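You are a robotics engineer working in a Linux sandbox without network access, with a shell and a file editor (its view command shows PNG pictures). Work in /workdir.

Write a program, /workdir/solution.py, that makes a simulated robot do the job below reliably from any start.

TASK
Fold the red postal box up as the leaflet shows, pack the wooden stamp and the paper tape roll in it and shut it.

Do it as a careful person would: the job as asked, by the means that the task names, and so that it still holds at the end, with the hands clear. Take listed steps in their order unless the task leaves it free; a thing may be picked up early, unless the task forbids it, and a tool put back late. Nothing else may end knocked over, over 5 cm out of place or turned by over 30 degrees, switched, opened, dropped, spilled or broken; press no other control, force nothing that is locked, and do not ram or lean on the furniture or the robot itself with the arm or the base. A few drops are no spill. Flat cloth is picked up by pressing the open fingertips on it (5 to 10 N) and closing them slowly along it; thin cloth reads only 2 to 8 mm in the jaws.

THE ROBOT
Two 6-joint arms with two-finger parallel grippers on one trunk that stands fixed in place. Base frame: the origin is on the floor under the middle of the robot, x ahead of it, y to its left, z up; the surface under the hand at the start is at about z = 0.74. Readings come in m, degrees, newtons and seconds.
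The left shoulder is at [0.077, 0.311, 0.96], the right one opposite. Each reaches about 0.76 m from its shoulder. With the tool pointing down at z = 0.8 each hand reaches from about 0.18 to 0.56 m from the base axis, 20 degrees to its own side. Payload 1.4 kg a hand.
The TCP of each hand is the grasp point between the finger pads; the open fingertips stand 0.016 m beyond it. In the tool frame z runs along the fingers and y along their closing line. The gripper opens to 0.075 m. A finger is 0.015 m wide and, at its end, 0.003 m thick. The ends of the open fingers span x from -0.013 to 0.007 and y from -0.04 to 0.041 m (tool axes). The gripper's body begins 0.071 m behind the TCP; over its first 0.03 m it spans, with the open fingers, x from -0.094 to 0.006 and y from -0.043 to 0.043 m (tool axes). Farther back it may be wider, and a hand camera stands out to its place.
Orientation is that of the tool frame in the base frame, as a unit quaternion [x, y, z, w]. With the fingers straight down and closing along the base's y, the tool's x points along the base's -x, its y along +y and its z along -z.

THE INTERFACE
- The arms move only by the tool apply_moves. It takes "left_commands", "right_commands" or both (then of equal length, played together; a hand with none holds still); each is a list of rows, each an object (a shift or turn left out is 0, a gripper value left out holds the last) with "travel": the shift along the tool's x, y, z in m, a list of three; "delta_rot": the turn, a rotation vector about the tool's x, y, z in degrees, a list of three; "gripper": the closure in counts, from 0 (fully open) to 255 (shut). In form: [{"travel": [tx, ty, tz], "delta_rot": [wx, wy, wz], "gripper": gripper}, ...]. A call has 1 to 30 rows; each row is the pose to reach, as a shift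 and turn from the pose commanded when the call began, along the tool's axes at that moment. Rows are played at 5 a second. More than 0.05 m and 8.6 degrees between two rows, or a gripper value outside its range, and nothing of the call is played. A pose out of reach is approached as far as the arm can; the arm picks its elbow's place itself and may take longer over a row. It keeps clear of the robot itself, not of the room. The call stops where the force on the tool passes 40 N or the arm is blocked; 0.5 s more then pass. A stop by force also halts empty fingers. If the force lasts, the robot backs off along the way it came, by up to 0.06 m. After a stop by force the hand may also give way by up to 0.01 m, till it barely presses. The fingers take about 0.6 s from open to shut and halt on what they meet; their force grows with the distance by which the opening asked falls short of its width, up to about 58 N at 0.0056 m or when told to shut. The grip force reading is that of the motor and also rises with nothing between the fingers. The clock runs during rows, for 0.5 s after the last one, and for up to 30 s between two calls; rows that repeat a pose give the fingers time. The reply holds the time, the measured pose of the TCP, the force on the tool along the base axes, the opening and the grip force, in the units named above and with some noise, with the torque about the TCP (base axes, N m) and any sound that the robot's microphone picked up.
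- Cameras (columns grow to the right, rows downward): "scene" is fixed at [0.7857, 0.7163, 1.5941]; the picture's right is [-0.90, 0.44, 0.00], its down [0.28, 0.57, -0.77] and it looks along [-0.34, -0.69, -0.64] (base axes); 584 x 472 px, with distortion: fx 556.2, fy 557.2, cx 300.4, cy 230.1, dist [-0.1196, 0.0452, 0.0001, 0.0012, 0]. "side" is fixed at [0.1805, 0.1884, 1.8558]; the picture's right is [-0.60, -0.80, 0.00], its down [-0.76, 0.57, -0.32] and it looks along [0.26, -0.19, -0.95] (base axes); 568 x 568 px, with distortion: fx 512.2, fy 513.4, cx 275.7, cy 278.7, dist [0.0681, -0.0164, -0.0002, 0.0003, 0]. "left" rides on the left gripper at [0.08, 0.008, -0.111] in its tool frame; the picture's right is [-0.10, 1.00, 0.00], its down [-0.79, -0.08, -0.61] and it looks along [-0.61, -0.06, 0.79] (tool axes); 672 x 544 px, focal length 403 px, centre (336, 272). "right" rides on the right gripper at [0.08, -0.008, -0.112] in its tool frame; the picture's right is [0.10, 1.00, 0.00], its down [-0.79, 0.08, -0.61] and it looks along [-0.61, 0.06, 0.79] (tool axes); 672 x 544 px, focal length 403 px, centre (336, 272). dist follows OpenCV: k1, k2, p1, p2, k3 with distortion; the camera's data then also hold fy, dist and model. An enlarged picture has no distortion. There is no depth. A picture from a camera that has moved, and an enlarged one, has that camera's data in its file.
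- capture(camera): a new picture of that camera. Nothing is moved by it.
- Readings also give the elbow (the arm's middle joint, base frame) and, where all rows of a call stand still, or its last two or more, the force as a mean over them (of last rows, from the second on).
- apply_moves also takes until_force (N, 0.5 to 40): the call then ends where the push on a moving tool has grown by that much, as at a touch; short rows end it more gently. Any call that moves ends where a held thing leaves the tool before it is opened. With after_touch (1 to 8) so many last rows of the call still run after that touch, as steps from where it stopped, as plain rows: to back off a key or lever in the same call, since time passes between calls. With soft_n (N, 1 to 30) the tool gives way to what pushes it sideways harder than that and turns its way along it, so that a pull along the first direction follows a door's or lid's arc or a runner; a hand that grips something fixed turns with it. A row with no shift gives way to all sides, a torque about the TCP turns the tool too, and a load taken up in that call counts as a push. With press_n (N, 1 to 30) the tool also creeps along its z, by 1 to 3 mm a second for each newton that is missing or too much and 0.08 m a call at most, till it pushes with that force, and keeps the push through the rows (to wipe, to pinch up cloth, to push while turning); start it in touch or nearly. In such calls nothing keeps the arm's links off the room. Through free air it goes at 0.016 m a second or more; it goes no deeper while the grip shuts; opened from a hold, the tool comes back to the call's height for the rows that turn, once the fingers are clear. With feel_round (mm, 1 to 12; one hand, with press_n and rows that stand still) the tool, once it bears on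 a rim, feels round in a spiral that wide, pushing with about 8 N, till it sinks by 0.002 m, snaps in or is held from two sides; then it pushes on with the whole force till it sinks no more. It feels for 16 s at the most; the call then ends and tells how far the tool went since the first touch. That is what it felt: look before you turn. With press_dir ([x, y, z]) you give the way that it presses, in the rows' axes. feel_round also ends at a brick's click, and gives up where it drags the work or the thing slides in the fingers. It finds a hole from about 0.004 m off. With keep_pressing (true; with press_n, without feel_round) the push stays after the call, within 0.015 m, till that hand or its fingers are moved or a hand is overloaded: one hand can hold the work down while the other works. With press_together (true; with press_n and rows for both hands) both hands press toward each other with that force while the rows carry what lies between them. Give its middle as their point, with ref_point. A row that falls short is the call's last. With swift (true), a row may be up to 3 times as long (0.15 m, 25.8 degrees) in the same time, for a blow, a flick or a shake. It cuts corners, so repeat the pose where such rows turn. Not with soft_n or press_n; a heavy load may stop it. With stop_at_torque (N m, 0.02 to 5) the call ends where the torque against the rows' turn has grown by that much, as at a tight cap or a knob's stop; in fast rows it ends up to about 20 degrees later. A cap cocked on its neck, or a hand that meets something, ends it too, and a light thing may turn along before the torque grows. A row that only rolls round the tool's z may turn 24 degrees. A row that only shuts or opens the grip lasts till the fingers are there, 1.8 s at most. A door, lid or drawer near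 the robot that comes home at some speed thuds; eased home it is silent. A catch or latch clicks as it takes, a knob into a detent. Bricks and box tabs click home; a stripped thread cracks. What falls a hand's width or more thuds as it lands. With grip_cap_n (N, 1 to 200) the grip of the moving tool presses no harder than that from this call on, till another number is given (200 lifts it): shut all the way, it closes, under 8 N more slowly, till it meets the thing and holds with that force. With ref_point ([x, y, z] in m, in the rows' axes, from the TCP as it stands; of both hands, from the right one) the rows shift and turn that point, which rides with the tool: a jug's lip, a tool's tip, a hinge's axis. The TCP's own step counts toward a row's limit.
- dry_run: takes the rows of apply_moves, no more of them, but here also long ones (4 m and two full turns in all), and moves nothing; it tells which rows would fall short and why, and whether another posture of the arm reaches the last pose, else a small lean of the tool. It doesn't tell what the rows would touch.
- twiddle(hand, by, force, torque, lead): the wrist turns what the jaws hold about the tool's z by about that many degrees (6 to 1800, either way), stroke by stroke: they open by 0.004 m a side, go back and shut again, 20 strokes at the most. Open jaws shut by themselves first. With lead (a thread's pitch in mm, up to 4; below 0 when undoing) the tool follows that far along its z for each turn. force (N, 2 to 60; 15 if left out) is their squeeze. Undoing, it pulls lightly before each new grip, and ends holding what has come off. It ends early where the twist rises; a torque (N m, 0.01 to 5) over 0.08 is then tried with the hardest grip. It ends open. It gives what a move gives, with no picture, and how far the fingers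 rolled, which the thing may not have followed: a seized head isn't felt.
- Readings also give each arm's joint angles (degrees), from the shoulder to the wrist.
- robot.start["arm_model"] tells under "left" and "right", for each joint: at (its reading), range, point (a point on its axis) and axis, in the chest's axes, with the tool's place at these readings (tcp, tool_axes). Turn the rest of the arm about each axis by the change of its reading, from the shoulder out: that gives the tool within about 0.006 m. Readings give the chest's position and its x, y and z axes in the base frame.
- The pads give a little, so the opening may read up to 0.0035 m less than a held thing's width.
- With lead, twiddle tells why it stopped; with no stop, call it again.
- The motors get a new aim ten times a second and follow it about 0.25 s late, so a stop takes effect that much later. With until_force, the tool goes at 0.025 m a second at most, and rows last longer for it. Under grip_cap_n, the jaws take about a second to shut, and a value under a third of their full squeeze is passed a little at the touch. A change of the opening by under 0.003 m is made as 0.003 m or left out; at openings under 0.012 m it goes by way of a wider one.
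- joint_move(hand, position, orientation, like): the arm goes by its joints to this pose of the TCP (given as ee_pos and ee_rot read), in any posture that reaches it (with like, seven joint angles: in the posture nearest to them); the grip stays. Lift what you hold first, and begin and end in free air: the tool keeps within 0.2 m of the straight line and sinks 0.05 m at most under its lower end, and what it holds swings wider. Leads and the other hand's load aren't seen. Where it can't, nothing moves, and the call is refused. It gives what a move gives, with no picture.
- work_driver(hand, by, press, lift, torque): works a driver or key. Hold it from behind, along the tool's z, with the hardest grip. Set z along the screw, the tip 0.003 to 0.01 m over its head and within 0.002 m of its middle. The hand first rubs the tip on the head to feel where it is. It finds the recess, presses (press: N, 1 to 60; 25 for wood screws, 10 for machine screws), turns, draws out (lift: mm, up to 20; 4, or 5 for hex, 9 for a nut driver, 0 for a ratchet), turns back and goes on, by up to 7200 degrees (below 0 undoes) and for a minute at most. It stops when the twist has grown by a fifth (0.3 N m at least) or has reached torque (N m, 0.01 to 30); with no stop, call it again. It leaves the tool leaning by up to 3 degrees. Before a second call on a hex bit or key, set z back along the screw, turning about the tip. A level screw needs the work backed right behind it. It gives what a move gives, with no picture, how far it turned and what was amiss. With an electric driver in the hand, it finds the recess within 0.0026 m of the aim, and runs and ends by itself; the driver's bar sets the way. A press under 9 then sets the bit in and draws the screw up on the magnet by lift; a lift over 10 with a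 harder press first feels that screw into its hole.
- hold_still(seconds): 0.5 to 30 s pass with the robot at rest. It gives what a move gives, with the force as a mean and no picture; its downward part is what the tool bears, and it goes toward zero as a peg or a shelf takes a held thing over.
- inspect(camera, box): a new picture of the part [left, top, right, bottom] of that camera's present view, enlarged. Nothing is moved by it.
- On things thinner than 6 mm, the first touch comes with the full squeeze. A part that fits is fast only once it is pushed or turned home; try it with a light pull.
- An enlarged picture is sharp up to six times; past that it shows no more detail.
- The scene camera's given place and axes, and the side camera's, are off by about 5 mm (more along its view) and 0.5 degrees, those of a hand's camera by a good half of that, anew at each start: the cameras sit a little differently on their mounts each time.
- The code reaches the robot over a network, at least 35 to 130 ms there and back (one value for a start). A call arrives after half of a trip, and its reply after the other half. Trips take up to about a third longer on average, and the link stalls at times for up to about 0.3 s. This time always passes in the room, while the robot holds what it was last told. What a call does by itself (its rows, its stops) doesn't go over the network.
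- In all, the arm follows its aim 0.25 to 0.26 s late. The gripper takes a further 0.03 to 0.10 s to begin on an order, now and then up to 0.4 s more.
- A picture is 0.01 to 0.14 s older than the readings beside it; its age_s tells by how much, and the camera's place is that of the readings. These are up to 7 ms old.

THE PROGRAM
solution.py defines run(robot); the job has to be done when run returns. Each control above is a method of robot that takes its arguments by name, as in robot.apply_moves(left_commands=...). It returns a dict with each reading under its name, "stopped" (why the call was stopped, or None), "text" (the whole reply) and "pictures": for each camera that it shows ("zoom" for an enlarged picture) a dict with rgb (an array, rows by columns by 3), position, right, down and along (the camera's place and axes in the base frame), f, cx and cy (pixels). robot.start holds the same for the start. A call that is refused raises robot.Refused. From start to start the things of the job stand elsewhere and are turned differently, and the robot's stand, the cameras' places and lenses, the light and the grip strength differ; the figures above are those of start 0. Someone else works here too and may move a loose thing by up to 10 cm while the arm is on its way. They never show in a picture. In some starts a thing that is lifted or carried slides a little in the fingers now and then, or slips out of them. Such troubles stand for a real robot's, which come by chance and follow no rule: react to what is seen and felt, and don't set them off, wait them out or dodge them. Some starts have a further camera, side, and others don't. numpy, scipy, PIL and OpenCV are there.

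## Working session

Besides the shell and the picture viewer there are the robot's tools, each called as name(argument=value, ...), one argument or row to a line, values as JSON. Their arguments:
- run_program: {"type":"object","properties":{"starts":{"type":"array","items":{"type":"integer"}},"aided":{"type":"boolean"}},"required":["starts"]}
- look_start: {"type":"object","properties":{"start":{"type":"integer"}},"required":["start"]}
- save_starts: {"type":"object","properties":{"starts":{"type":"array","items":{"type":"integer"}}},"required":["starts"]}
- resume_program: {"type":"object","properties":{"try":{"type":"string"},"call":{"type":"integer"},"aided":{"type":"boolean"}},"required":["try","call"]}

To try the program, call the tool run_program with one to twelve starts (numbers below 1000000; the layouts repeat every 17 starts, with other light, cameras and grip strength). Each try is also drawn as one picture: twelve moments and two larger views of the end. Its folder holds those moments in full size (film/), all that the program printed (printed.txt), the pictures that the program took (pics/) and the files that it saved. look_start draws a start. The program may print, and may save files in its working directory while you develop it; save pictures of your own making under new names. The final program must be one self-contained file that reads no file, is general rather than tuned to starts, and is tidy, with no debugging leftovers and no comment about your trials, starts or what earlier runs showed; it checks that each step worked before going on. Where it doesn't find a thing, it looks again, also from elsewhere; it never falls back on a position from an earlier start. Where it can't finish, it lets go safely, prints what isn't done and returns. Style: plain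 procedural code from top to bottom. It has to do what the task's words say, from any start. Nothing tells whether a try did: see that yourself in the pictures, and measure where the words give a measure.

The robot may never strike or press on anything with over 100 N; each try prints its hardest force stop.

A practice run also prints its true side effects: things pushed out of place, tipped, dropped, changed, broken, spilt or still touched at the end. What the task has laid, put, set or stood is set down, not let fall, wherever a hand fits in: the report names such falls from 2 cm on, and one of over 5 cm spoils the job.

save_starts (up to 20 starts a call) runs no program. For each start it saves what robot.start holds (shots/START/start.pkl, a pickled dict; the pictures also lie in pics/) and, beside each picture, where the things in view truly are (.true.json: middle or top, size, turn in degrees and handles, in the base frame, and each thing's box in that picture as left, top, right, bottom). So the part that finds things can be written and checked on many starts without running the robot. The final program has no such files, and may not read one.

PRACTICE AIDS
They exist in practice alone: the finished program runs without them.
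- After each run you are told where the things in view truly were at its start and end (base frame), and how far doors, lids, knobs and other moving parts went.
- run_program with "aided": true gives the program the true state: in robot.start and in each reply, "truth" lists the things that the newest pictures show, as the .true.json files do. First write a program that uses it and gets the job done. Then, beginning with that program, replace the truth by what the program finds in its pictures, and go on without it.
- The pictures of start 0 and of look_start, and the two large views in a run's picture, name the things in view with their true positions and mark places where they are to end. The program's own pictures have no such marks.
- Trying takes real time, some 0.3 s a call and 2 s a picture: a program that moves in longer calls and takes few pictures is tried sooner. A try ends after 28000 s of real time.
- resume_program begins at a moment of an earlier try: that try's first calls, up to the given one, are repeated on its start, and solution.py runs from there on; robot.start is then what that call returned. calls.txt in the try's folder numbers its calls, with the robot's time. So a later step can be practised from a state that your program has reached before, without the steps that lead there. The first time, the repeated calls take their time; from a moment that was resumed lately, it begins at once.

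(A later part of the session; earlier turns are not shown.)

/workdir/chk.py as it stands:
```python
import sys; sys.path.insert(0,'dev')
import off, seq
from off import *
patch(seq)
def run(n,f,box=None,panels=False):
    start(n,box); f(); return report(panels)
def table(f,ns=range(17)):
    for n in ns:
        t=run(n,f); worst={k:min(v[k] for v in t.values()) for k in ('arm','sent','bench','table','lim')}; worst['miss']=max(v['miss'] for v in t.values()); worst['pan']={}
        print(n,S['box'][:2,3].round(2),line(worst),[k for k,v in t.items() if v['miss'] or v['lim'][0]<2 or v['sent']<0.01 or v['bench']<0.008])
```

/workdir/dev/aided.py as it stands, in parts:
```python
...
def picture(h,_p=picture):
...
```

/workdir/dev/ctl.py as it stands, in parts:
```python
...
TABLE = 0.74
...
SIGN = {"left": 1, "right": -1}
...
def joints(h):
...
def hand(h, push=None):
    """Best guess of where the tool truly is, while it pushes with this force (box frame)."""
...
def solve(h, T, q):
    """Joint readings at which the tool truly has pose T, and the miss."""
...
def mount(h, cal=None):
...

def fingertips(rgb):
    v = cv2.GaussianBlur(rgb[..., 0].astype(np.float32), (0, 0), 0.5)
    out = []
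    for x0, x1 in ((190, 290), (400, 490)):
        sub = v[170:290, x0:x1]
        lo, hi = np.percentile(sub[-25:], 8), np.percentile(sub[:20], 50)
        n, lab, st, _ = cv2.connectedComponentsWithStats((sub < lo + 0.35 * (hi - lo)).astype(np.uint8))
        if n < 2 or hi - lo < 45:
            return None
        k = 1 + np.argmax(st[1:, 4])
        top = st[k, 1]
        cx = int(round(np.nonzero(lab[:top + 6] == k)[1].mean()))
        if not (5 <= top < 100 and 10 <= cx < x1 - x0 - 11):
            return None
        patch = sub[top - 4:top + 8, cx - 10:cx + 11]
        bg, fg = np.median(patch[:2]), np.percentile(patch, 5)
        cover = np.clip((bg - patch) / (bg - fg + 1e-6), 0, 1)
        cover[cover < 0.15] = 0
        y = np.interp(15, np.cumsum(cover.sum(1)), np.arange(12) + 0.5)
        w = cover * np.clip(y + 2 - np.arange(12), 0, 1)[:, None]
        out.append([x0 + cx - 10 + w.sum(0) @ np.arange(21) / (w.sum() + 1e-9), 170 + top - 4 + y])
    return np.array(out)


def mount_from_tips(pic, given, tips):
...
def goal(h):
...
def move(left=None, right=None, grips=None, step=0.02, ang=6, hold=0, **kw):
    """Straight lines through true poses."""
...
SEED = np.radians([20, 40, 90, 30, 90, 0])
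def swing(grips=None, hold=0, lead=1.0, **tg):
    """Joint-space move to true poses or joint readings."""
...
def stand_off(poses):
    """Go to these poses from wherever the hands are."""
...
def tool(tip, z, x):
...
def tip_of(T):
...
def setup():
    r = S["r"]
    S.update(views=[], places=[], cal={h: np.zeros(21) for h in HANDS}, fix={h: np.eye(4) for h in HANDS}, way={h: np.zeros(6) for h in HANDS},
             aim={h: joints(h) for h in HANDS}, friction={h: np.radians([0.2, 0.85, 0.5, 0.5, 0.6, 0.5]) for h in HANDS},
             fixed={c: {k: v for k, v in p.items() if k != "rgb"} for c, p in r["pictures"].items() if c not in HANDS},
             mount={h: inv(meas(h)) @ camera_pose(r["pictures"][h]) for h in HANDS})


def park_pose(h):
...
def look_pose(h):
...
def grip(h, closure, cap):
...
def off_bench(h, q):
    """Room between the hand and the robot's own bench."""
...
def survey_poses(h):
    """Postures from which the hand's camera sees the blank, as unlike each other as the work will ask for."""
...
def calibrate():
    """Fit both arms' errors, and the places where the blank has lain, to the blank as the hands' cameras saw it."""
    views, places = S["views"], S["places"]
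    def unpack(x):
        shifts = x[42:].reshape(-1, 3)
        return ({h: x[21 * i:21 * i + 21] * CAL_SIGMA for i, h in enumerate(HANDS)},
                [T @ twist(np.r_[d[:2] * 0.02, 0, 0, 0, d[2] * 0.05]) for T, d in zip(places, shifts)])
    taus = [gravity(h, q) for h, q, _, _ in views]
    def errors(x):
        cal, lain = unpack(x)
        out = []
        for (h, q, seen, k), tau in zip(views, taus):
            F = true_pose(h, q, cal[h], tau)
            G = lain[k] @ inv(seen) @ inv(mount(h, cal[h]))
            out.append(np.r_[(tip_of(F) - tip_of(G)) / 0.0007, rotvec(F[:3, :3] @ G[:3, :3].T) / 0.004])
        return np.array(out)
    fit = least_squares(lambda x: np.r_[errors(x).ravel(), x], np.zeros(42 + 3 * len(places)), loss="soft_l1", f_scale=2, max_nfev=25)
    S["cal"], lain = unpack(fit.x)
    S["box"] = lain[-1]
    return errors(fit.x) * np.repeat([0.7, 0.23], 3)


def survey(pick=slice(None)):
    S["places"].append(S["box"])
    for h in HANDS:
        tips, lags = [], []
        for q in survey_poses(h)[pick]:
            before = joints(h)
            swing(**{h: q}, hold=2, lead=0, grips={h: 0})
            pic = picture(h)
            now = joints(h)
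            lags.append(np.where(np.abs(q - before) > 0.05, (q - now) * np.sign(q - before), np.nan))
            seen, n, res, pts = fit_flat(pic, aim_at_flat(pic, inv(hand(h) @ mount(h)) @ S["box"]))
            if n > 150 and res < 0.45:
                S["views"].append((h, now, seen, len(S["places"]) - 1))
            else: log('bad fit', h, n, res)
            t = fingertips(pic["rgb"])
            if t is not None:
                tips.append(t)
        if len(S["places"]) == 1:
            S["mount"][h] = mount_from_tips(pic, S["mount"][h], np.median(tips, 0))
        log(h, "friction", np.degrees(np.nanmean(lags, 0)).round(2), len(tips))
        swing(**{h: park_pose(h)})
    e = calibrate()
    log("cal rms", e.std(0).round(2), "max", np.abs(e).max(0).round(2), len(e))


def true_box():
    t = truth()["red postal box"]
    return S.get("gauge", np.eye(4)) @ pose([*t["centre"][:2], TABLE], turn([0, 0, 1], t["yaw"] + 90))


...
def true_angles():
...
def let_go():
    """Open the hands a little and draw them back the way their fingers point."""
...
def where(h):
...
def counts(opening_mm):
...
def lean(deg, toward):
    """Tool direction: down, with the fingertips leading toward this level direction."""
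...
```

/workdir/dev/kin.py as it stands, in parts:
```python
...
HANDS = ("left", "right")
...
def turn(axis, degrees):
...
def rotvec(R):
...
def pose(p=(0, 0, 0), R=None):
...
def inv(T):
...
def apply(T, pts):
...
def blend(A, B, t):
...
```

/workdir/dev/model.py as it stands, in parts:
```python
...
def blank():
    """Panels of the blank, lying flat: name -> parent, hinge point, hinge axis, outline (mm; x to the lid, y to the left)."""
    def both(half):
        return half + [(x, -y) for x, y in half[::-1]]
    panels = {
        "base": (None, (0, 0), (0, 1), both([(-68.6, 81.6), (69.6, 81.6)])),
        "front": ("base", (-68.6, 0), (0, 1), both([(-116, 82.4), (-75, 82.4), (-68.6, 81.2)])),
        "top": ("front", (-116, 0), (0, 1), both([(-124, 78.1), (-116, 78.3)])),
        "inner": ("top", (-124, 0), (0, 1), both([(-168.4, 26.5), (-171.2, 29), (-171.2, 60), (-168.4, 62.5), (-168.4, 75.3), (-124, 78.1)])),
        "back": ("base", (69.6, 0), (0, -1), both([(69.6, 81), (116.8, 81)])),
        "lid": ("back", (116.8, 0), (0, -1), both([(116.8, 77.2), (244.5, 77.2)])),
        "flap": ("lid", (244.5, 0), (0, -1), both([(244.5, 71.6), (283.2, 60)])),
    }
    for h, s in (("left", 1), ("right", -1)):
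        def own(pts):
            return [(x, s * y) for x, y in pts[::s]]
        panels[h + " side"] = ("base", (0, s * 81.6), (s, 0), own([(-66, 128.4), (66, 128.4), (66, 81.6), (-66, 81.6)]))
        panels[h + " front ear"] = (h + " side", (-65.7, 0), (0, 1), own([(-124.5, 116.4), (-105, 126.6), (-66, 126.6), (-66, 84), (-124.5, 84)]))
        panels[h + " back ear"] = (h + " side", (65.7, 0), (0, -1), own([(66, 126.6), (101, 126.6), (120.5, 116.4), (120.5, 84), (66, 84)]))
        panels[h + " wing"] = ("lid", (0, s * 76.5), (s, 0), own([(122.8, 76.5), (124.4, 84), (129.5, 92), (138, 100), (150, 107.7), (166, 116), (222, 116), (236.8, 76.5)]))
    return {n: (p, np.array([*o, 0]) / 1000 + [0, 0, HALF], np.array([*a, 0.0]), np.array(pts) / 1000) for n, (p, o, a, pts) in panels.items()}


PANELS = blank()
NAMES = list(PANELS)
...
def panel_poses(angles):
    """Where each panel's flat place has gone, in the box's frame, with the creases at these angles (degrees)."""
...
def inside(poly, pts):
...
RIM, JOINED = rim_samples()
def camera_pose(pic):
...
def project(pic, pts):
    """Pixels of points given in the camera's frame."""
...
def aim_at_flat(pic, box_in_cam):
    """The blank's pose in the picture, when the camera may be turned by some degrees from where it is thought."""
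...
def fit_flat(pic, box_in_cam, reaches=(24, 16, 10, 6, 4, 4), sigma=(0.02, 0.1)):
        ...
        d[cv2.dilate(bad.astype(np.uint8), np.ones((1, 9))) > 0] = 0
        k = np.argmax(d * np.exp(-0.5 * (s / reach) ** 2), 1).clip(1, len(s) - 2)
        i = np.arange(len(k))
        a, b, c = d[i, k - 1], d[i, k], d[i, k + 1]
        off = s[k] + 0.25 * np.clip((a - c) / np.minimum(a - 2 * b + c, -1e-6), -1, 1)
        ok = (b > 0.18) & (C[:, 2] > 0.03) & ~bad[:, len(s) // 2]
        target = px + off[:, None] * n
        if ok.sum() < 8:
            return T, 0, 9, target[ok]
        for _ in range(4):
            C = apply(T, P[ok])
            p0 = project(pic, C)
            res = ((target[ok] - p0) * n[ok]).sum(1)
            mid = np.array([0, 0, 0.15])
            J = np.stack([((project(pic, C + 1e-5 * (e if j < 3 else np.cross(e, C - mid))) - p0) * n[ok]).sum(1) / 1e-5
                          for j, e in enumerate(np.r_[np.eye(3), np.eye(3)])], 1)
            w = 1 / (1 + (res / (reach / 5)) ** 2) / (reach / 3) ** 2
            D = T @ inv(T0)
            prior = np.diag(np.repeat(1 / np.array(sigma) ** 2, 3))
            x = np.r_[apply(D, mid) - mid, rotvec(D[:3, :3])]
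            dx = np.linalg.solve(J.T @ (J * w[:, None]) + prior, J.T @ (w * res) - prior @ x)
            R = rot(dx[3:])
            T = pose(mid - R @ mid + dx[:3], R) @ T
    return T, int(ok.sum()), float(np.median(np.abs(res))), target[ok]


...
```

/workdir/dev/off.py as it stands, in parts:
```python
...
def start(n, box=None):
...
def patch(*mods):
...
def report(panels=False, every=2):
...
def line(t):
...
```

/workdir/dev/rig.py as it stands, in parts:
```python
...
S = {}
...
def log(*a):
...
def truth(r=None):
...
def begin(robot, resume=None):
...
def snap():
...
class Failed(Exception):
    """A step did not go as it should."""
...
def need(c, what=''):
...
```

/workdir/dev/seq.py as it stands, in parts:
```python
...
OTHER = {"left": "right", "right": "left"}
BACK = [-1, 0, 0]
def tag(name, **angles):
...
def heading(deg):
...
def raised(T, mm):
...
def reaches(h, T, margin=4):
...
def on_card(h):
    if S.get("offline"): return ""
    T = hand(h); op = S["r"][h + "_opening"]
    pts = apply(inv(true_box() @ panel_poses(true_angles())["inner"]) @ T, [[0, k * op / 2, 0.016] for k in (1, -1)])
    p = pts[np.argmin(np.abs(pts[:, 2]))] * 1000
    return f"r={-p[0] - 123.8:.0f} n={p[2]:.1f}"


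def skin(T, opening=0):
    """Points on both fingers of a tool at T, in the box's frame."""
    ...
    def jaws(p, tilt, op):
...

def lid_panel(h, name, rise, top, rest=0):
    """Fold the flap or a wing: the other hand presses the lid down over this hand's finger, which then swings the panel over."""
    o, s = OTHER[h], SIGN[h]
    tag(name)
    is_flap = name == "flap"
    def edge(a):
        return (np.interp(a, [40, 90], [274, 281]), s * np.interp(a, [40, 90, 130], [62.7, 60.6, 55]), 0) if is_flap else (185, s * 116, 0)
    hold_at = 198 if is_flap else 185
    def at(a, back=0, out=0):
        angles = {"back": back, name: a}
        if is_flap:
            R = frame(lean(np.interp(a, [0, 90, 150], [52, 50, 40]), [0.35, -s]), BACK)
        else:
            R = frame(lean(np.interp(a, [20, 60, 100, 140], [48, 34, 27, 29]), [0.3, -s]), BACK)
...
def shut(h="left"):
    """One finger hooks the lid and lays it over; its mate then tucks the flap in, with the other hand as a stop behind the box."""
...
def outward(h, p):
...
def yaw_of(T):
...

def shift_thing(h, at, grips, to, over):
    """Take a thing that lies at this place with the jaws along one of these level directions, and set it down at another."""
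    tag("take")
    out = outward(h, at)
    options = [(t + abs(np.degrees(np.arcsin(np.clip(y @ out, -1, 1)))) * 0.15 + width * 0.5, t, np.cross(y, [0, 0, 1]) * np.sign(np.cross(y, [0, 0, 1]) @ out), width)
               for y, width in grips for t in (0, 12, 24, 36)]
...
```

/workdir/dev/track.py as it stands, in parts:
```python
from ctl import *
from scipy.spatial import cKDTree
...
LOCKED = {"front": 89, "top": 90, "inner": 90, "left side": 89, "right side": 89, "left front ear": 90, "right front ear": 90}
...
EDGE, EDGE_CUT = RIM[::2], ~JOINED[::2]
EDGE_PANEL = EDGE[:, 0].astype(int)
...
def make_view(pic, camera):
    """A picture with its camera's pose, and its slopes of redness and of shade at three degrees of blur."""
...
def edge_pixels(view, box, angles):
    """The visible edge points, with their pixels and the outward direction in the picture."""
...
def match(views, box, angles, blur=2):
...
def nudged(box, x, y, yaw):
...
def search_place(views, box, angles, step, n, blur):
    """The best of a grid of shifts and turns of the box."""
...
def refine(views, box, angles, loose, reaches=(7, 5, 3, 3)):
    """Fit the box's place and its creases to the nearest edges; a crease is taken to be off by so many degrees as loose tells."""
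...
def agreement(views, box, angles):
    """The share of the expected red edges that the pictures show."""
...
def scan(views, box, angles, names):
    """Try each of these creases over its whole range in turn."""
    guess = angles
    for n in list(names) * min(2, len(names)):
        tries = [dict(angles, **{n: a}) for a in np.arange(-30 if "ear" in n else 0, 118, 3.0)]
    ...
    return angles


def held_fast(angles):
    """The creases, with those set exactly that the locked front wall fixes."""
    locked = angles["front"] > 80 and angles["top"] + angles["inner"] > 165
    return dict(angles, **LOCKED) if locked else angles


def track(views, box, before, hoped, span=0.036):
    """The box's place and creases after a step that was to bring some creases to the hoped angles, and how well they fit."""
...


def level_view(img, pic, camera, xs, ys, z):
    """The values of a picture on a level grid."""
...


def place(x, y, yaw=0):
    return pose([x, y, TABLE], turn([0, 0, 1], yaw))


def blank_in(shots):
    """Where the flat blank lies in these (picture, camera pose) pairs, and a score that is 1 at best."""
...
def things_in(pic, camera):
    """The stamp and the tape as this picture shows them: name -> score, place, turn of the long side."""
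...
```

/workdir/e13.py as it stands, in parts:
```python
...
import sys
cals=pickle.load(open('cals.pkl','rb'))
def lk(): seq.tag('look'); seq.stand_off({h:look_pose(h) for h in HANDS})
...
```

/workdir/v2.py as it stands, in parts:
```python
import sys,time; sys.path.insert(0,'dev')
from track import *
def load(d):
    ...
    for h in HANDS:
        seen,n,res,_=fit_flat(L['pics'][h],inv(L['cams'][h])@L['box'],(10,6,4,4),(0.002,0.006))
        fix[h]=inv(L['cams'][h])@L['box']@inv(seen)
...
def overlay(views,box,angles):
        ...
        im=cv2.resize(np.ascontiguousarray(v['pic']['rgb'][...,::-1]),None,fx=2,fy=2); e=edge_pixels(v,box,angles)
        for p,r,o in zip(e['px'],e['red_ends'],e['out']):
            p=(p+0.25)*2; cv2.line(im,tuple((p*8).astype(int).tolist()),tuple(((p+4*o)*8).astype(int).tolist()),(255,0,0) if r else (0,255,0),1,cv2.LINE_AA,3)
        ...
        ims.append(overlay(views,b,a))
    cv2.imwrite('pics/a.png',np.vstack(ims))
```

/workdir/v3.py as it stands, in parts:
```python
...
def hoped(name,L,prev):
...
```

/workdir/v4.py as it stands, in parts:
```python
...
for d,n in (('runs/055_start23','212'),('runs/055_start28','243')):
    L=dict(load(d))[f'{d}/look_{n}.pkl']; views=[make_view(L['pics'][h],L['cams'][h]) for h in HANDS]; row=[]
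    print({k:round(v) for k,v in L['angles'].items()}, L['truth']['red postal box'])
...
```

```bash
cd /workdir; python3 - <<'E'
s=open('dev/seq.py').read()
s=s.replace("from ctl import *","from track import *")
s=s.replace('''def place(x, y, yaw=0):
    return pose([x, y, TABLE], turn([0, 0, 1], yaw))


''','')
a=s.index('def shift_thing')
s=s[:a]+'''def grasp(h, name, to):
    """Tool poses to take this thing where it lies and to set it down at another place, and its width in the jaws."""
    at, yaw = S["things"][name]
    out, there = outward(h, at), outward(h, to)
    poses = np.array(list(panel_poses(S["angles"]).values()))[EDGE_PANEL]
    rim = cKDTree(np.einsum("nij,nj->ni", poses[:, :3, :2], EDGE[:, 1:3]) + poses[:, :3, 3])
    def upon(p, ahead, tilt):
        return tool(p + [0, 0, 0.005] + (0.01 * np.tan(np.radians(tilt)) - 0.003) * ahead, lean(tilt, ahead), -ahead)
    options = []
    for turned, tilt in itertools.product(range(0, 360, 90 if name == "stamp" else 15), (0, 12, 24, 36)):
        ahead, width = heading(yaw + turned), 44 if name == "tape" else 54 if turned % 180 else 42
        G = upon(at, ahead, tilt)
        tight = max(0, 8 - 1000 * rim.query(skin(G, 75))[0].min())
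        if ahead @ out > -0.2:
            options.append((tilt + 0.15 * np.degrees(np.arccos(np.clip(ahead @ out, -1, 1))) + 0.5 * width + 8 * tight, G, upon(to, there, tilt), width))
    for _, G, P, width in sorted(options, key=lambda o: o[0]):
        if all(reaches(h, T) for T in (G, raised(G, 70), P, raised(P, 70))):
            return G, P, width
    raise Failed(f"the {name} is out of reach")


def shift_thing(name, to, over):
    """Take the stamp or the tape, carry it so many millimetres high and set it down at this place."""
    tag("take")
    h = "left" if S["things"][name][0][1] > S["box"][1, 3] else "right"
    G, P, width = grasp(h, name, to)
    stand_off({h: raised(G, 85), OTHER[h]: park_pose(OTHER[h])})
    for height in (70, 30, 30):
        was = S["things"].pop(name)[0]
        note_things(picture(h), camera(h), 0.65)
        need(name in S["things"], f"the {name} is not under the hand")
        G, P, width = grasp(h, name, to)
        if np.linalg.norm(S["things"][name][0] - was) > 0.012 or height > 30 and goal(h)[:3, 0] @ G[:3, 0] < 0.9:
            move(**{h: raised(goal(h), max(1, 1000 * (G[2, 3] + 0.07 - goal(h)[2, 3])))})
            move(**{h: raised(G, 70)}, hold=1)
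        elif height == 30:
            break
        move(**{h: raised(G, 30)}, hold=1)
    move(**{h: G}, hold=2)
    grip(h, 255, 20)
    log(width, where(h), S["r"][h + "_grip_force"])
    def held():
        return abs(S["r"][h + "_opening"] * 1000 - width) < 7
    del S["things"][name]
    need(held(), f"the {name} is not in the jaws")
    tag("set down")
    S["holding"] = True
    high = raised(P, over)
    move(**{h: [raised(G, 12), blend(raised(G, over), high, 0.2), high] if over < 20 or tip_of(G)[1] * SIGN[h] > 0.17 else [raised(G, over), high]}, hold=1)
    need(held(), f"the {name} has slipped")
    move(**{h: [raised(P, 8), P]}, step=0.012, hold=1)
    move(**{h: P}, push={h: [0, 0, -2.5]}, hold=2)
    S["holding"] = False
    log(where(h))
    grip(h, counts(min(75, width + 16)), 200)
    move(**{h: raised(P, 80)}, hold=1)
    note_things(picture(h), camera(h), 0.6)
'''
open('dev/seq.py','w').write(s)
s=open('dev/track.py').read()
s+='''

def camera(h):
    return hand(h) @ mount(h)


def note_things(pic, seen_from, least):
    """Remember where this picture shows the stamp and the tape clearly enough."""
    S["things"].update({name: (at, yaw) for name, (score, at, yaw) in things_in(pic, seen_from).items() if score > least})
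'''
open('dev/track.py','w').write(s)
E
sleep 60; grep -v "{} 0.[89]" v3.out
```

```text
052_start16/look_201.pkl roll_over right [0.7 1.1 0.3] {'top': (33, 56), 'inner': (-41, 42)} 0.93
052_start16/look_212.pkl carry  [1.3 1.3 0.4] {'top': (34, 56), 'inner': (-41, 42)} 0.91
052_start16/look_233.pkl roll_over right [ 1.4 14.  -2.3] {'front': (-15, 49), 'top': (46, 7), 'inner': (-25, 30), 'left side': (15, 72), 'right side': (9, 76)} 0.52
052_start18/look_246.pkl roll_over right [ 0.8  0.4 -0.1] {'top': (-18, 55), 'inner': (24, 46)} 0.95
052_start21/look_169.pkl roll_over right [0.7 1.2 0.6] {'inner': (10, 36)} 0.88
052_start21/look_204.pkl roll_over right [-1.7 11.1 -3.1] {'top': (30, 7), 'inner': (18, 27), 'left side': (18, 68), 'right side': (16, 71)} 0.49
052_start26/look_186.pkl roll_over right [ 3.4  2.2 -0.1] {'top': (17, 56), 'inner': (-15, 46)} 0.94
052_start26/look_197.pkl carry  [3.5 1.  0. ] {'top': (16, 56), 'inner': (-15, 46)} 0.95
052_start26/look_222.pkl roll_over right [ 0.8 26.6 -6.2] {'front': (40, 49), 'top': (82, 8), 'inner': (62, 28), 'left side': (19, 70), 'right side': (15, 74), 'right front ear': (
052_start29/look_238.pkl roll_over right [-0.6 16.9 -3.5] {'top': (71, 7), 'inner': (58, 32), 'left side': (17, 69), 'right side': (16, 71)} 0.49
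052_start31/look_243.pkl roll_over right [-2.1 24.  -6. ] {'front': (38, 51), 'top': (88, 2), 'inner': (51, 39), 'left side': (28, 61), 'right side': (19, 70), 'right front ear': (
053_start18/look_204.pkl roll_over right [4.3 0.5 0.1] {'top': (-27, 92), 'inner': (-41, 87)} 0.91
053_start18/look_215.pkl carry  [ 2.6 -0.1 -0.2] {'top': (-24, 89), 'inner': (-43, 90)} 0.94
053_start18/look_228.pkl back_ear right [ 2.8 -0.3 -0.4] {'top': (-24, 89), 'inner': (-43, 90)} 0.9
053_start18/look_241.pkl back_ear left [ 2.7 -0.7  0.8] {'top': (-24, 89), 'inner': (-43, 90)} 0.89
053_start18/look_253.pkl tip_back  [ 2.2 -0.3  0.3] {'top': (-24, 89), 'inner': (-43, 90)} 0.91
055_start19/look_346.pkl shut  [ 0.1  0.4 -1. ] {} 0.79
055_start22/look_400.pkl carry  [ 0.6 -0.5 -0.6] {'back': (54, 1)} 0.46
055_start23/look_370.pkl shut  [ 0.8 -0.7 -1.3] {} 0.78
055_start24/look_372.pkl carry  [ 0.5 -0.8  0.2] {'back': (54, 0)} 0.42
055_start27/look_208.pkl roll_over right [ 2.4 -0.9  0.7] {} 0.68
side right         20 [-0.18  1.31  0.05  0.92  1.61 -1.    0.    0.  ] [0.8 0.4 0.  0.  0.1 0.  0.  0. ]
side left          20 [ 0.2   0.45 -0.01  0.98  1.78  1.    0.    0.  ] [0.5 0.4 0.1 0.  0.1 0.  0.  1.5]
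ear right front    20 [ 0.91 -0.86 -0.05  0.92  0.58  1.    0.    0.  ] [0.5 0.6 0.3 0.  0.1 0.  0.  0. ]
ear left front     20 [ 0.83  0.57 -0.01  0.91  0.58  1.    0.    0.  ] [0.5 0.6 0.1 0.  0.  0.  0.  0. ]
tip_front          20 [ 1.41  0.5  -0.03  0.93  0.53  0.    0.    0.  ] [0.5 0.6 0.3 0.  0.  0.  0.  0. ]
roll_over right    26 [ 1.03  0.58 -0.12  0.88  4.49  0.   -1.5   3.  ] [1.1 1.1 0.7 0.1 0.3 0.  5.2 6.7]
carry              30 [ 1.24  0.31 -0.12  0.92  0.24  0.    0.    0.  ] [0.6 0.6 0.5 0.  0.  0.  0.  0. ]
back_ear right     13 [ 1.57  0.57 -0.61  0.91  0.62  0.    0.    0.  ] [0.7 0.7 0.3 0.  0.  0.  0.  0. ]
back_ear left      13 [ 1.44 -0.09  0.16  0.88  0.63  0.    0.    0.  ] [0.4 0.5 0.5 0.  0.  0.  0.  0. ]
tip_back           13 [ 2.14  0.52 -0.14  0.9   0.59 -1.    0.    0.  ] [0.6 0.6 0.6 0.  0.  0.  0.  0. ]
<lambda>           20 [ 0.76  0.45 -0.03  0.9   0.62  1.    0.    0.  ] [0.8 1.  0.5 0.  0.  1.5 0.  0. ]
shift_thing left   6 [0.6  1.53 0.18 0.91 0.26 0.   0.   0.  ] [0.3 0.1 0.5 0.  0.  0.  0.  0. ]
shift_thing right  6 [ 0.55 -0.91 -0.11  0.91  0.27  0.    0.    0.  ] [0.4 0.7 0.5 0.  0.  0.  0.  0. ]
shut               6 [ 0.51 -0.04 -0.22  0.8   4.94  1.   -2.    1.  ] [0.4 0.8 0.7 0.  0.1 0.  0.  1.5]
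```

```bash
cd /workdir; cat > v8.py <<'E'
from v2 import *
ims=[]
for x in sys.argv[1:]:
    d,n=x.split(':'); d='runs/'+d
    L=dict(load(d))[f'{d}/look_{n}.pkl']; views=[make_view(L['pics'][h],L['cams'][h]) for h in HANDS]; row=[]
    b,a=refine(views,L['box'],L['angles'],{})
    print(x,{k:round(v) for k,v in L['angles'].items() if k in('front','top','inner','back','lid','flap')},round(match(views,b,a,1),1),round(agreement(views,b,a),2))
    for v in views:
        e=edge_pixels(v,b,a); c=project(v['pic'],apply(v['to_cam']@L['box'],[-0.03,0,0.025])); x0,y0=(c-[100,95]).astype(int); k=2.2
        im=cv2.resize(np.ascontiguousarray(v['pic']['rgb'][y0:y0+190,x0:x0+200,::-1]),None,fx=k,fy=k,interpolation=cv2.INTER_CUBIC)
        for p,r,o in zip(e['px'],e['red_ends'],e['out']):
            p=(p-[x0,y0]+0.5)*k-0.5; cv2.circle(im,tuple((p*8).astype(int).tolist()),8,(255,0,0) if r else (0,255,0),-1,cv2.LINE_AA,3)
        row.append(im)
    ims.append(np.hstack(row))
cv2.imwrite('pics/a.png',np.vstack([np.hstack(ims[i:i+2]) for i in range(0,len(ims),2)]))
E
python3 v8.py 053_start18:204 055_start27:208 052_start16:201 052_start18:246
```

```text
053_start18:204 {'front': 89, 'top': 92, 'inner': 87, 'back': 1, 'lid': 1} 564.1 0.86
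055_start27:208 {'front': 89, 'top': 94, 'inner': 86, 'back': 0, 'lid': 0} 474.0 0.71
052_start16:201 {'front': 51, 'top': 56, 'inner': 42, 'back': 0, 'lid': 0} 611.2 0.9
052_start18:246 {'front': 51, 'top': 55, 'inner': 46, 'back': 0, 'lid': 0} 601.7 0.9
```

View /workdir/pics/a.png

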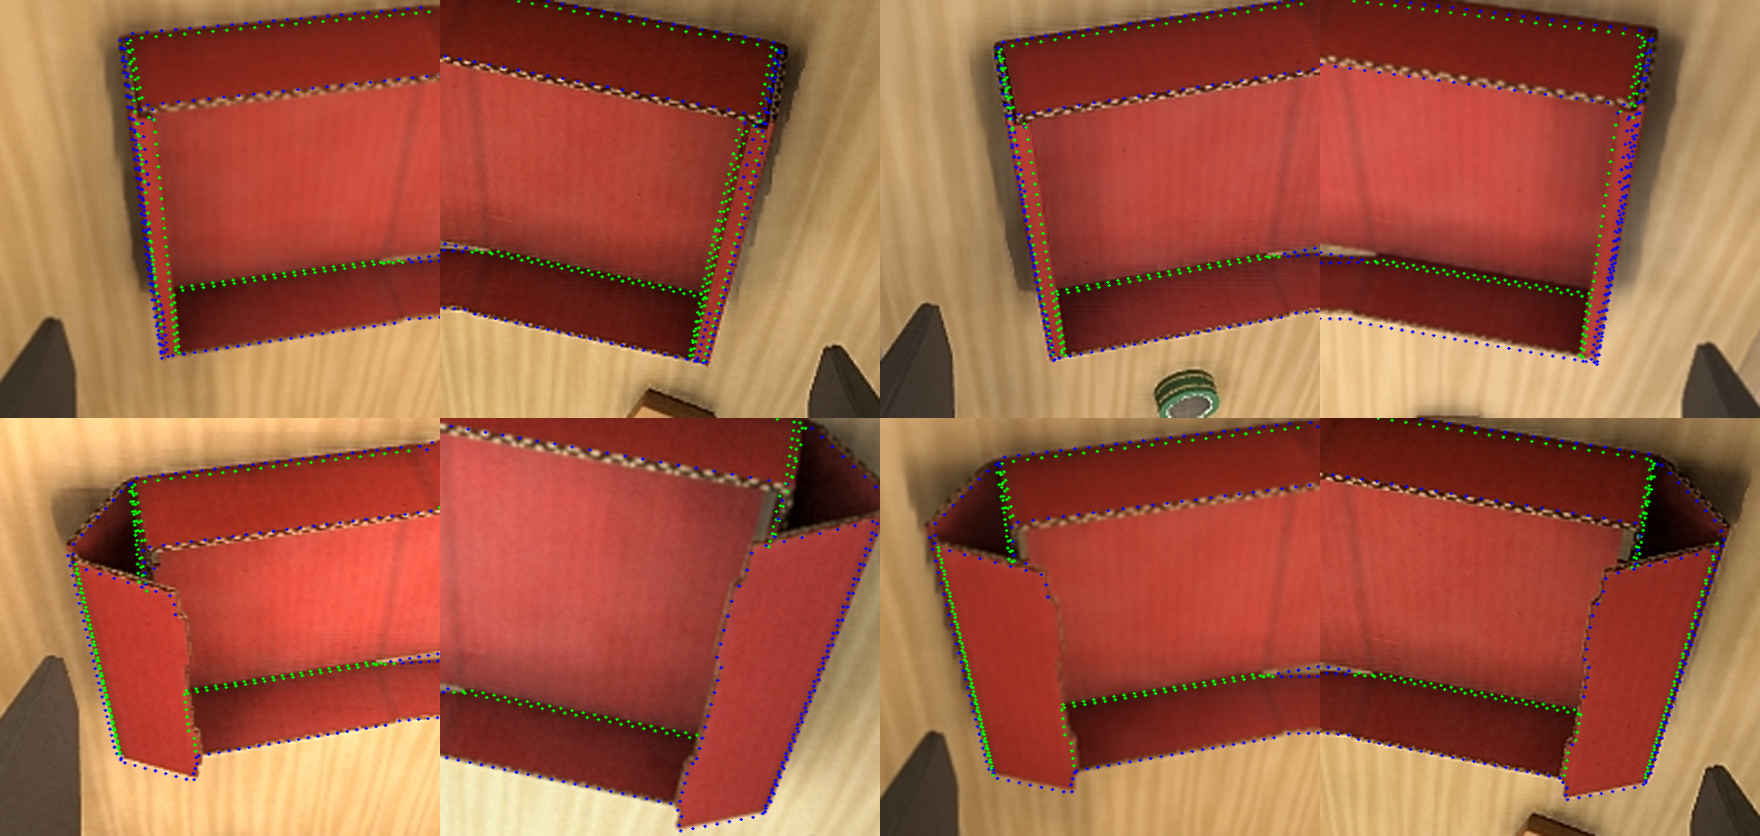

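```bash
cd /workdir; python3 - <<'E'
s=open('dev/track.py').read()
s=s.replace('''    locked = angles["front"] > 80 and angles["top"] + angles["inner"] > 165
    return dict(angles, **LOCKED) if locked else angles
''','''    return dict(angles, **LOCKED) if angles["front"] > 80 else angles
''')
s=s.replace('''    for n in list(names) * min(2, len(names)):''','''    for n in [n for n in names if n != "top"] * min(2, len(names)):''')
a=s.index('def track('); b=s.index('def level_view')
s=s[:a]+'''def track(views, box, before, hoped):
    """The box's place and creases after a step that was to bring some creases to the hoped angles, and how well they fit."""
    results = []
    for share, names in [(1, ()), (1, hoped), (0.55, hoped), (0, hoped)][:4 if "inner" in hoped or "lid" in hoped else 2 if hoped else 1]:
        angles = dict(before, **{n: before[n] + share * (a - before[n]) for n, a in hoped.items()})
        at = search_place(views, search_place(views, box, angles, 0.006, 6, 4), angles, 0.002, 3, 2)
        angles = held_fast(scan(views, at, angles, names))
        loose = {n: 0.1 if LOCKED.get(n) == a else 3 if n in hoped else 1 if abs(a) > 8 else 0.1 for n, a in angles.items()}
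        at, angles = refine(views, at, angles, loose)
        results.append((match(views, at, angles, 1) + 4 * (not names), at, held_fast(angles)))
    _, box, angles = max(results, key=lambda r: r[0])
    return box, angles, agreement(views, box, angles)


def search_widely(views, box, angles):
    starts = [nudged(box, x, y, 6 * yaw) for x, y, yaw in itertools.product((-0.07, 0, 0.07), repeat=3)]
    return max((search_place(views, T, angles, 0.006, 6, 4) for T in starts), key=lambda T: match(views, T, angles, 4))


'''+s[b:]
s=s.replace("from ctl import *","from ctl import *\nimport itertools")
open('dev/track.py','w').write(s)

s=open('dev/ctl.py').read()
a=s.index('def survey(pick'); b=s.index('def true_box')
s=s[:a]+'''def survey(count):
    """Photograph the blank from so many postures of each arm and calibrate on that; tells whether it worked."""
    kept = len(S["views"]), dict(S["cal"]), S["box"]
    S["places"].append(S["box"])
    for h in HANDS:
        tips, before = [], len(S["views"])
        for q in survey_poses(h)[:count]:
            swing(**{h: q}, hold=2, lead=0, grips={h: 0})
            pic = picture(h)
            seen, n, res = fit_flat(pic, aim_at_flat(pic, inv(camera(h)) @ S["box"]))
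            if n > 150 and res < 0.45:
                S["views"].append((h, joints(h), seen, len(S["places"]) - 1))
            else: log('bad fit', h, n, res)
            tips += [t for t in [fingertips(pic["rgb"])] if t is not None]
        swing(**{h: park_pose(h)})
        if tips and not kept[0]:
            S["mount"][h] = mount_from_tips(pic, S["mount"][h], np.median(tips, 0))
        if len(S["views"]) - before <= count / 2:
            break
    else:
        misfit = calibrate()
        log("cal", misfit, len(S["views"]))
        if misfit < 3:
            return True
    S["views"], S["cal"], S["box"] = S["views"][:kept[0]], kept[1], kept[2]
    return False


'''+s[b:]
s=s.replace("    return errors(fit.x) * np.repeat([0.7, 0.23], 3)\n","    return np.percentile(np.abs(errors(fit.x)), 90)\n")
s=s.replace('''def fingertips(rgb):''','''def camera(h):
    return hand(h) @ mount(h)


def fingertips(rgb):''')
s=s.replace('''             fixed={c: {k: v for k, v in p.items() if k != "rgb"} for c, p in r["pictures"].items() if c not in HANDS},
''','''             fixed={c: {k: v for k, v in p.items() if k != "rgb"} for c, p in r["pictures"].items() if c not in HANDS},
             box=pose([0, 0, TABLE]), angles={n: 0.0 for n in NAMES[1:]}, things={}, trim={h: np.eye(4) for h in HANDS},
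''')
open('dev/ctl.py','w').write(s)
s=open('dev/track.py').read()
s=s.replace('''def camera(h):
    return hand(h) @ mount(h)


''','')
open('dev/track.py','w').write(s)
s=open('dev/model.py').read()
s=s.replace("return T, 0, 9, target[ok]","return T, 0, 9").replace("float(np.median(np.abs(res))), target[ok]","float(np.median(np.abs(res)))")
open('dev/model.py','w').write(s)
s=open('v2.py').read().replace("seen,n,res,_=","seen,n,res="); open('v2.py','w').write(s)
E
cat > dev/job.py <<'E'
from seq import *

FRONT_X, LID_X = 0.384, 0.333
PACKED_AT = {"stamp": (0.005, 0.032, 0.003), "tape": (0.005, -0.034, 0.003)}


def look(hoped={}):
    """See from both hands where the box stands and how its creases are folded."""
    tag("look")
    stand_off({h: look_pose(h) for h in HANDS})
    for _ in range(2):
        views = [make_view(picture(h), camera(h) @ S["trim"][h]) for h in HANDS]
        box, angles, fit = track(views, S["box"], S["angles"], hoped)
        if fit < 0.62:
            log("low fit", fit)
            box, angles, fit = track(views, search_widely(views, S["box"], angles), S["angles"], hoped)
        if fit < 0.62:
            box, angles, fit = track(views, box, angles, {n: a for n, a in angles.items() if LOCKED.get(n) != a})
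        if fit > 0.55:
            break
    log_look(views, box, angles, fit, hoped)
    need(fit > 0.55, "the box cannot be made out")
    S["box"], S["angles"] = box, angles
    return views


def attempt(step, *args, hoped={}):
    """Do a step, get clear if it goes wrong, and see what came of it."""
    S["heard"] = ""
    log("DO", step.__name__, *[a for a in args if isinstance(a, str)])
    try:
        step(*args)
    except Failed as why:
        print(f"{step.__name__}: {why}"[:110])
        log("FAILED", why)
        let_go()
    return look(hoped)


def off_by(to):
    """How far the box stands from this place; 1 is near enough for any step."""
    D = inv(to) @ S["box"]
    return max(np.abs(D[:2, 3]).max() / 0.007, abs(yaw_of(D)) / 2.5)


def find_blank(count):
    """Find the flat blank, first with the fixed cameras, else with the hands', and calibrate both arms on it."""
    for by_hand in (False, True, True):
        stand_off({h: look_pose(h) if by_hand else park_pose(h) for h in HANDS})
        shots = [(picture(h), camera(h)) for h in HANDS if by_hand] + [(p, camera_pose(p)) for p in map(picture, S["fixed"])]
        S["box"], score = blank_in(shots)
        log("blank", score, S["box"][:2, 3], yaw_of(S["box"]))
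        stand_off({h: park_pose(h) for h in HANDS})
        if score > 0.4 and survey(count):
            return
    raise Failed("the flat box was not found")


def seek(name):
    """Look for the stamp or the tape from one place after another, unless it has been seen since it was last moved."""
    for x, y in ((0.32, 0.24), (0.42, 0.3), (0.25, 0.4), (0.34, 0.13), (0.38, 0.45), (0.45, 0.15)):
        if name in S["things"]:
            return S["things"][name][0]
        stand_off({h: tool([x, SIGN[h] * y, 0.97], lean(max(0, x - 0.34) * 150, [1, 0]), BACK) for h in HANDS})
        for h in HANDS:
            note_things(picture(h), camera(h), 0.6)
        log("seek", name, S["things"])
    need(name in S["things"], f"the {name} was not found")
    return S["things"][name][0]


def clear_way(to):
    """Put the stamp and the tape aside if the blank, or a hand, would meet them on the way to this place."""
    def room(p):
        spots = np.array([apply(inv(blend(S["box"], to, t)), p)[:2] for t in np.linspace(0, 1, 6)])
        covered = any(inside(PANELS[n][3], spots).any() for n in NAMES)
        return 0 if covered else cKDTree(RIM[:, 1:3]).query(spots)[0].min()
    for name, wanted in (("stamp", 0.064), ("tape", 0.052)):
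        for tries_left in (3, 2, 1, 0):
            at = seek(name)
            if room(at) > wanted:
                break
            need(tries_left, f"the {name} lies in the way")
            s = 1 if at[1] > S["box"][1, 3] else -1
            spots = [np.array([x, s * y, TABLE]) for x in (0.33, 0.37, 0.41) for y in np.arange(0.22, 0.47, 0.02)]
            spot = min(spots, key=lambda p: np.linalg.norm(p - at) + (room(p) < wanted + 0.015))
            log("aside", name, at, spot)
            try:
                shift_thing(name, spot, 14)
            except Failed as why:
                print(f"moving the {name} aside: {why}"[:110])
                let_go()


def lay_out():
    """Bring the flat blank to where both hands work best, and calibrate there."""
    find_blank(4)
    regauge()
    S["table_edge"] = apply(S["box"], np.c_[RIM[:, 1:3], 0 * RIM[:, 0]])[:, 0].min() + 0.01
    to = place(FRONT_X, 0)
    clear_way(to)
    for _ in range(3):
        if off_by(to) > 1.5:
            attempt(drag, to)
    need(off_by(to) < 4, "the flat box could not be brought in front")
    stand_off({h: park_pose(h) for h in HANDS})
    if not survey(8):
        find_blank(8)
    regauge()
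    stand_off({h: look_pose(h) for h in HANDS})
    for h in HANDS:
        pic, expected = picture(h), inv(camera(h)) @ S["box"]
        seen, n, res = fit_flat(pic, expected, (10, 6, 4, 4), (0.002, 0.006))
        if n > 150 and res < 0.6:
            S["trim"][h] = expected @ inv(seen)
        log("trim", n, res, S["trim"][h][:3, 3] * 1000, np.degrees(rotvec(S["trim"][h][:3, :3])))


def bring_to(x, within=1):
    if off_by(place(x, 0)) > within:
        attempt(carry, place(x, 0))


def fold(name, least, x, step, *args, hoped):
    """Repeat a step, with the box at this distance, till the named crease stays folded far enough."""
    for _ in range(3):
        if S["angles"][name] < least:
            if x:
                bring_to(x)
            attempt(step, *args, hoped=hoped)
    need(S["angles"][name] >= least - 5, f"the {name} panel is not folded")


def fold_sides():
    for h in ("right", "left"):
        fold(h + " side", 81, None, side, h, hoped={h + " side": 86, h + " front ear": -15, h + " back ear": -15})


def fold_front():
    for h in ("right", "left"):
        fold(h + " front ear", 75, FRONT_X, ear, h, "front", hoped={h + " front ear": 86})
    fold("front", 22, FRONT_X, tip_front, hoped=dict(front=30))
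    fold("front", 85, FRONT_X, roll_over, "right", hoped=dict(front=89, top=90, inner=90))


def fold_back():
    for h in ("right", "left"):
        fold(h + " back ear", 75, LID_X, back_ear, h, hoped={h + " back ear": 85})
    fold("back", 20, LID_X, tip_back, hoped=dict(back=28))


def fold_lid():
    fold("flap", 56, LID_X, lid_panel, "right", "flap", hoped=dict(flap=63, back=27))
    for h in ("right", "left"):
        fold(h + " wing", 83, LID_X, lid_panel, h, h + " wing", hoped={h + " wing": 88, "back": 25})


def shutting_place():
    return np.clip(S["table_edge"] + 0.068, 0.335, 0.352)


def is_packed(name):
    return name in S["things"] and np.all(np.abs(apply(inv(S["box"]), S["things"][name][0])[:2]) < [0.04, 0.055])


def pack():
    bring_to(shutting_place())
    for name, spot in PACKED_AT.items():
        for tries_left in (4, 3, 2, 1, 0):
            seek(name)
            if is_packed(name):
                break
            need(tries_left, f"the {name} is not in the box")
            try:
                shift_thing(name, apply(S["box"], spot), 56)
            except Failed as why:
                print(f"packing the {name}: {why}"[:110])
                let_go()
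        log("packed", name, apply(inv(S["box"]), S["things"][name][0]), S["things"][name][1])
    look()


def is_shut():
    return S["angles"]["back"] + S["angles"]["lid"] > 175


def close_lid():
    for _ in range(3):
        if S["angles"]["back"] + S["angles"]["lid"] < 160:
            need(S["angles"]["flap"] > 50 and off_by(place(shutting_place(), 0)) < 5, "the flap could not be tucked in")
            attempt(shut, hoped=dict(back=88, lid=94, flap=85))
        elif not is_shut():
            attempt(press_lid, hoped=dict(back=88, lid=94))
    need(is_shut(), "the lid is not shut")


STEPS = [(lay_out, "laying out the flat box"), (fold_sides, "folding up the sides"), (fold_front, "folding and locking the front wall"),
         (fold_back, "folding the back ears and wall"), (fold_lid, "folding the flap and the wings"), (pack, "packing the stamp and the tape"),
         (close_lid, "shutting the lid")]


def run_steps(first=0):
    todo = STEPS[first:]
    try:
        while todo:
            log("STEP", todo[0][0].__name__)
            todo[0][0]()
            todo.pop(0)
        print("The box is folded, packed and shut.")
    except (Failed, S["robot"].Refused) as why:
        print(f"Stopped: {why}. Not done:", "; ".join(what for _, what in todo))
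        log("GAVE UP", why)
    try:
        if todo:
            let_go()
        stand_off({h: park_pose(h) for h in HANDS})
    except (Failed, S["robot"].Refused) as why:
        print(f"The hands could not be parked: {why}")
    snap()


def regauge():
    if "red postal box" in truth():
        S["gauge"] = np.eye(4); S["gauge"] = S["box"] @ inv(true_box())


def log_look(views, box, angles, fit, hoped):
    t = f"LOOK fit {fit:.2f} box {box[0, 3]:.3f},{box[1, 3]:.3f},{yaw_of(box):.1f} " + " ".join(f"{n}={angles[n]:.0f}" for n in hoped) + f" t={S['r']['clock']:.0f}"
    d = dict(name=S.get("tag"), est=(box, angles), prior=(S["box"], S["angles"]), hoped=hoped, pics={h: v["pic"] for h, v in zip(HANDS, views)}, cams={h: inv(v["to_cam"]) for h, v in zip(HANDS, views)})
    if "red postal box" in truth():
        D = inv(true_box()) @ box; A = true_angles()
        t += f" ERR {D[0, 3] * 1000:.1f},{D[1, 3] * 1000:.1f},{yaw_of(D):.1f} " + " ".join(f"{n}:{A[n]:.0f}({angles[n] - A[n]:+.0f})" for n in A if abs(angles[n] - A[n]) > 3.5)
        d.update(box=true_box(), angles=A)
    log(t)
    pickle.dump(d, open(f"see_{S['n']:03d}.pkl", "wb"))


def chain(robot, first="lay_out", resume=None):
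    begin(robot, resume)
    if not resume: setup()
    run_steps([f.__name__ for f, _ in STEPS].index(first))
E
python3 - <<'E'
s=open('/workdir/dev/seq.py').read()
s=s.replace('''def lid_panel(h, name, rise, top, rest=0):''','''def lid_panel(h, name):''')
s=s.replace('''    is_flap = name == "flap"
''','''    is_flap, rise, rest = name == "flap", S["angles"]["back"], S["angles"][name]
    top = 110 + 6 * (rest > 40) if is_flap else 148
''')
s=s.replace('''    if S.get("offline"): return ""
    T = hand(h)''','''    if S.get("offline") or "red postal box" not in truth(): return ""
    T = hand(h)''')
open('/workdir/dev/seq.py','w').write(s)
E
cat > solution.py <<'E'
import sys; sys.path.insert(0,'/workdir/dev')
from job import *
def run(robot):
    chain(robot)
E
cat > e23.py <<'E'
from chk import *
import job, track
from job import *
patch(seq,job,track)
cals=pickle.load(open('cals.pkl','rb'))
for x, y in ((0.32, 0.24), (0.42, 0.3), (0.25, 0.4), (0.34, 0.13), (0.38, 0.45), (0.45, 0.15)):
    start(0,(0.34,0,0)); S['cal']=cals[1]; seq.tag('a')
    stand_off({h: tool([x, SIGN[h] * y, 0.97], lean(max(0, x - 0.34) * 150, [1, 0]), BACK) for h in HANDS})
    stand_off({h:look_pose(h) for h in HANDS})
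    print(x,y,line(report()['a']))
for name,s in (('stamp',1),('tape',-1)):
  for x,y in ((0.3,0.2),(0.3,0.3),(0.4,0.15),(0.51,0.27),(0.58,0.3),(0.4,0.45),(0.24,0.3),(0.34,0.03)):
    out=[]
    for yaw in (0,30,60,90,130):
        start(0,(0.34,0,0)); S['cal']=cals[1]; S['angles'].update(LOCKED,back=25,flap=60); S['things'][name]=np.array([x,s*y,TABLE]),yaw
        h='left' if s>0 else 'right'
        try:
            G,P,w=grasp(h,name,apply(S['box'],PACKED_AT[name])); out.append(f"{w}/{np.degrees(np.arccos(-G[2,2])):.0f}/{np.degrees(np.arctan2(-G[1,0],-G[0,0])):.0f}/b{off_bench(h,solve(h,G,SEED)[0])*1000:.0f}")
        except Failed: out.append('X')
    print(name,x,y,*out)
E
python3 e23.py
```

```text
0.32 0.24 miss   0 lim  10r4 arm 240/240 bench 147 table 180 
0.42 0.3 miss   0 lim  19r4 arm 247/247 bench 154 table 180 
0.25 0.4 miss   0 lim  10r4 arm 247/247 bench 140 table 180 
0.34 0.13 miss   0 lim   6r4 arm 130/130 bench 150 table 180 
0.38 0.45 miss   0 lim  11r4 arm 247/247 bench 151 table 180 
0.45 0.15 miss   0 lim  19r4 arm 173/173 bench 148 table 180 
stamp 0.3 0.2 42/0/0/b33 42/0/30/b37 54/0/-30/b40 54/0/-0/b33 42/0/-50/b61
stamp 0.3 0.3 42/0/0/b34 42/0/30/b37 42/0/60/b68 54/0/-0/b34 42/0/-50/b62
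stamp 0.4 0.15 42/0/0/b132 42/0/30/b136 42/0/60/b167 54/0/-0/b132 54/0/40/b143
stamp 0.51 0.27 42/0/0/b242 42/0/30/b246 42/0/60/b277 54/0/-0/b242 42/0/-50/b271
stamp 0.58 0.3 42/12/-0/b286 42/12/30/b293 42/12/60/b334 42/0/90/b361 42/12/-50/b325
stamp 0.4 0.45 42/0/0/b133 42/0/30/b136 42/0/60/b167 54/0/-0/b133 54/0/40/b144
stamp 0.24 0.3 42/0/0/b12 42/0/30/b14 42/0/60/b16 54/0/-0/b12 42/0/-50/b11
stamp 0.34 0.03 54/0/-90/b116 54/0/-60/b113 54/0/-30/b78 42/0/-90/b116 42/0/-50/b99
tape 0.3 0.2 44/0/30/b37 44/0/30/b37 44/0/30/b37 44/0/30/b37 44/0/25/b34
tape 0.3 0.3 44/0/0/b30 44/0/-0/b30 44/0/-0/b30 44/0/-0/b30 44/0/-5/b29
tape 0.4 0.15 44/0/0/b133 44/0/-0/b133 44/0/-0/b133 44/0/-0/b133 44/0/-5/b131
tape 0.51 0.27 44/0/0/b241 44/0/-0/b241 44/0/-0/b241 44/0/-0/b241 44/0/10/b239
tape 0.58 0.3 44/12/-0/b283 44/12/-0/b283 44/12/-0/b283 44/12/-0/b283 44/12/-5/b282
tape 0.4 0.45 44/0/-30/b132 44/0/-30/b132 44/0/-30/b132 44/0/-30/b132 44/0/-20/b127
tape 0.24 0.3 44/0/0/b17 44/0/-0/b17 44/0/-0/b17 44/0/-0/b17 44/0/-5/b17
tape 0.34 0.03 44/0/45/b93 44/0/45/b93 44/0/45/b93 44/0/45/b93 44/0/55/b106
```

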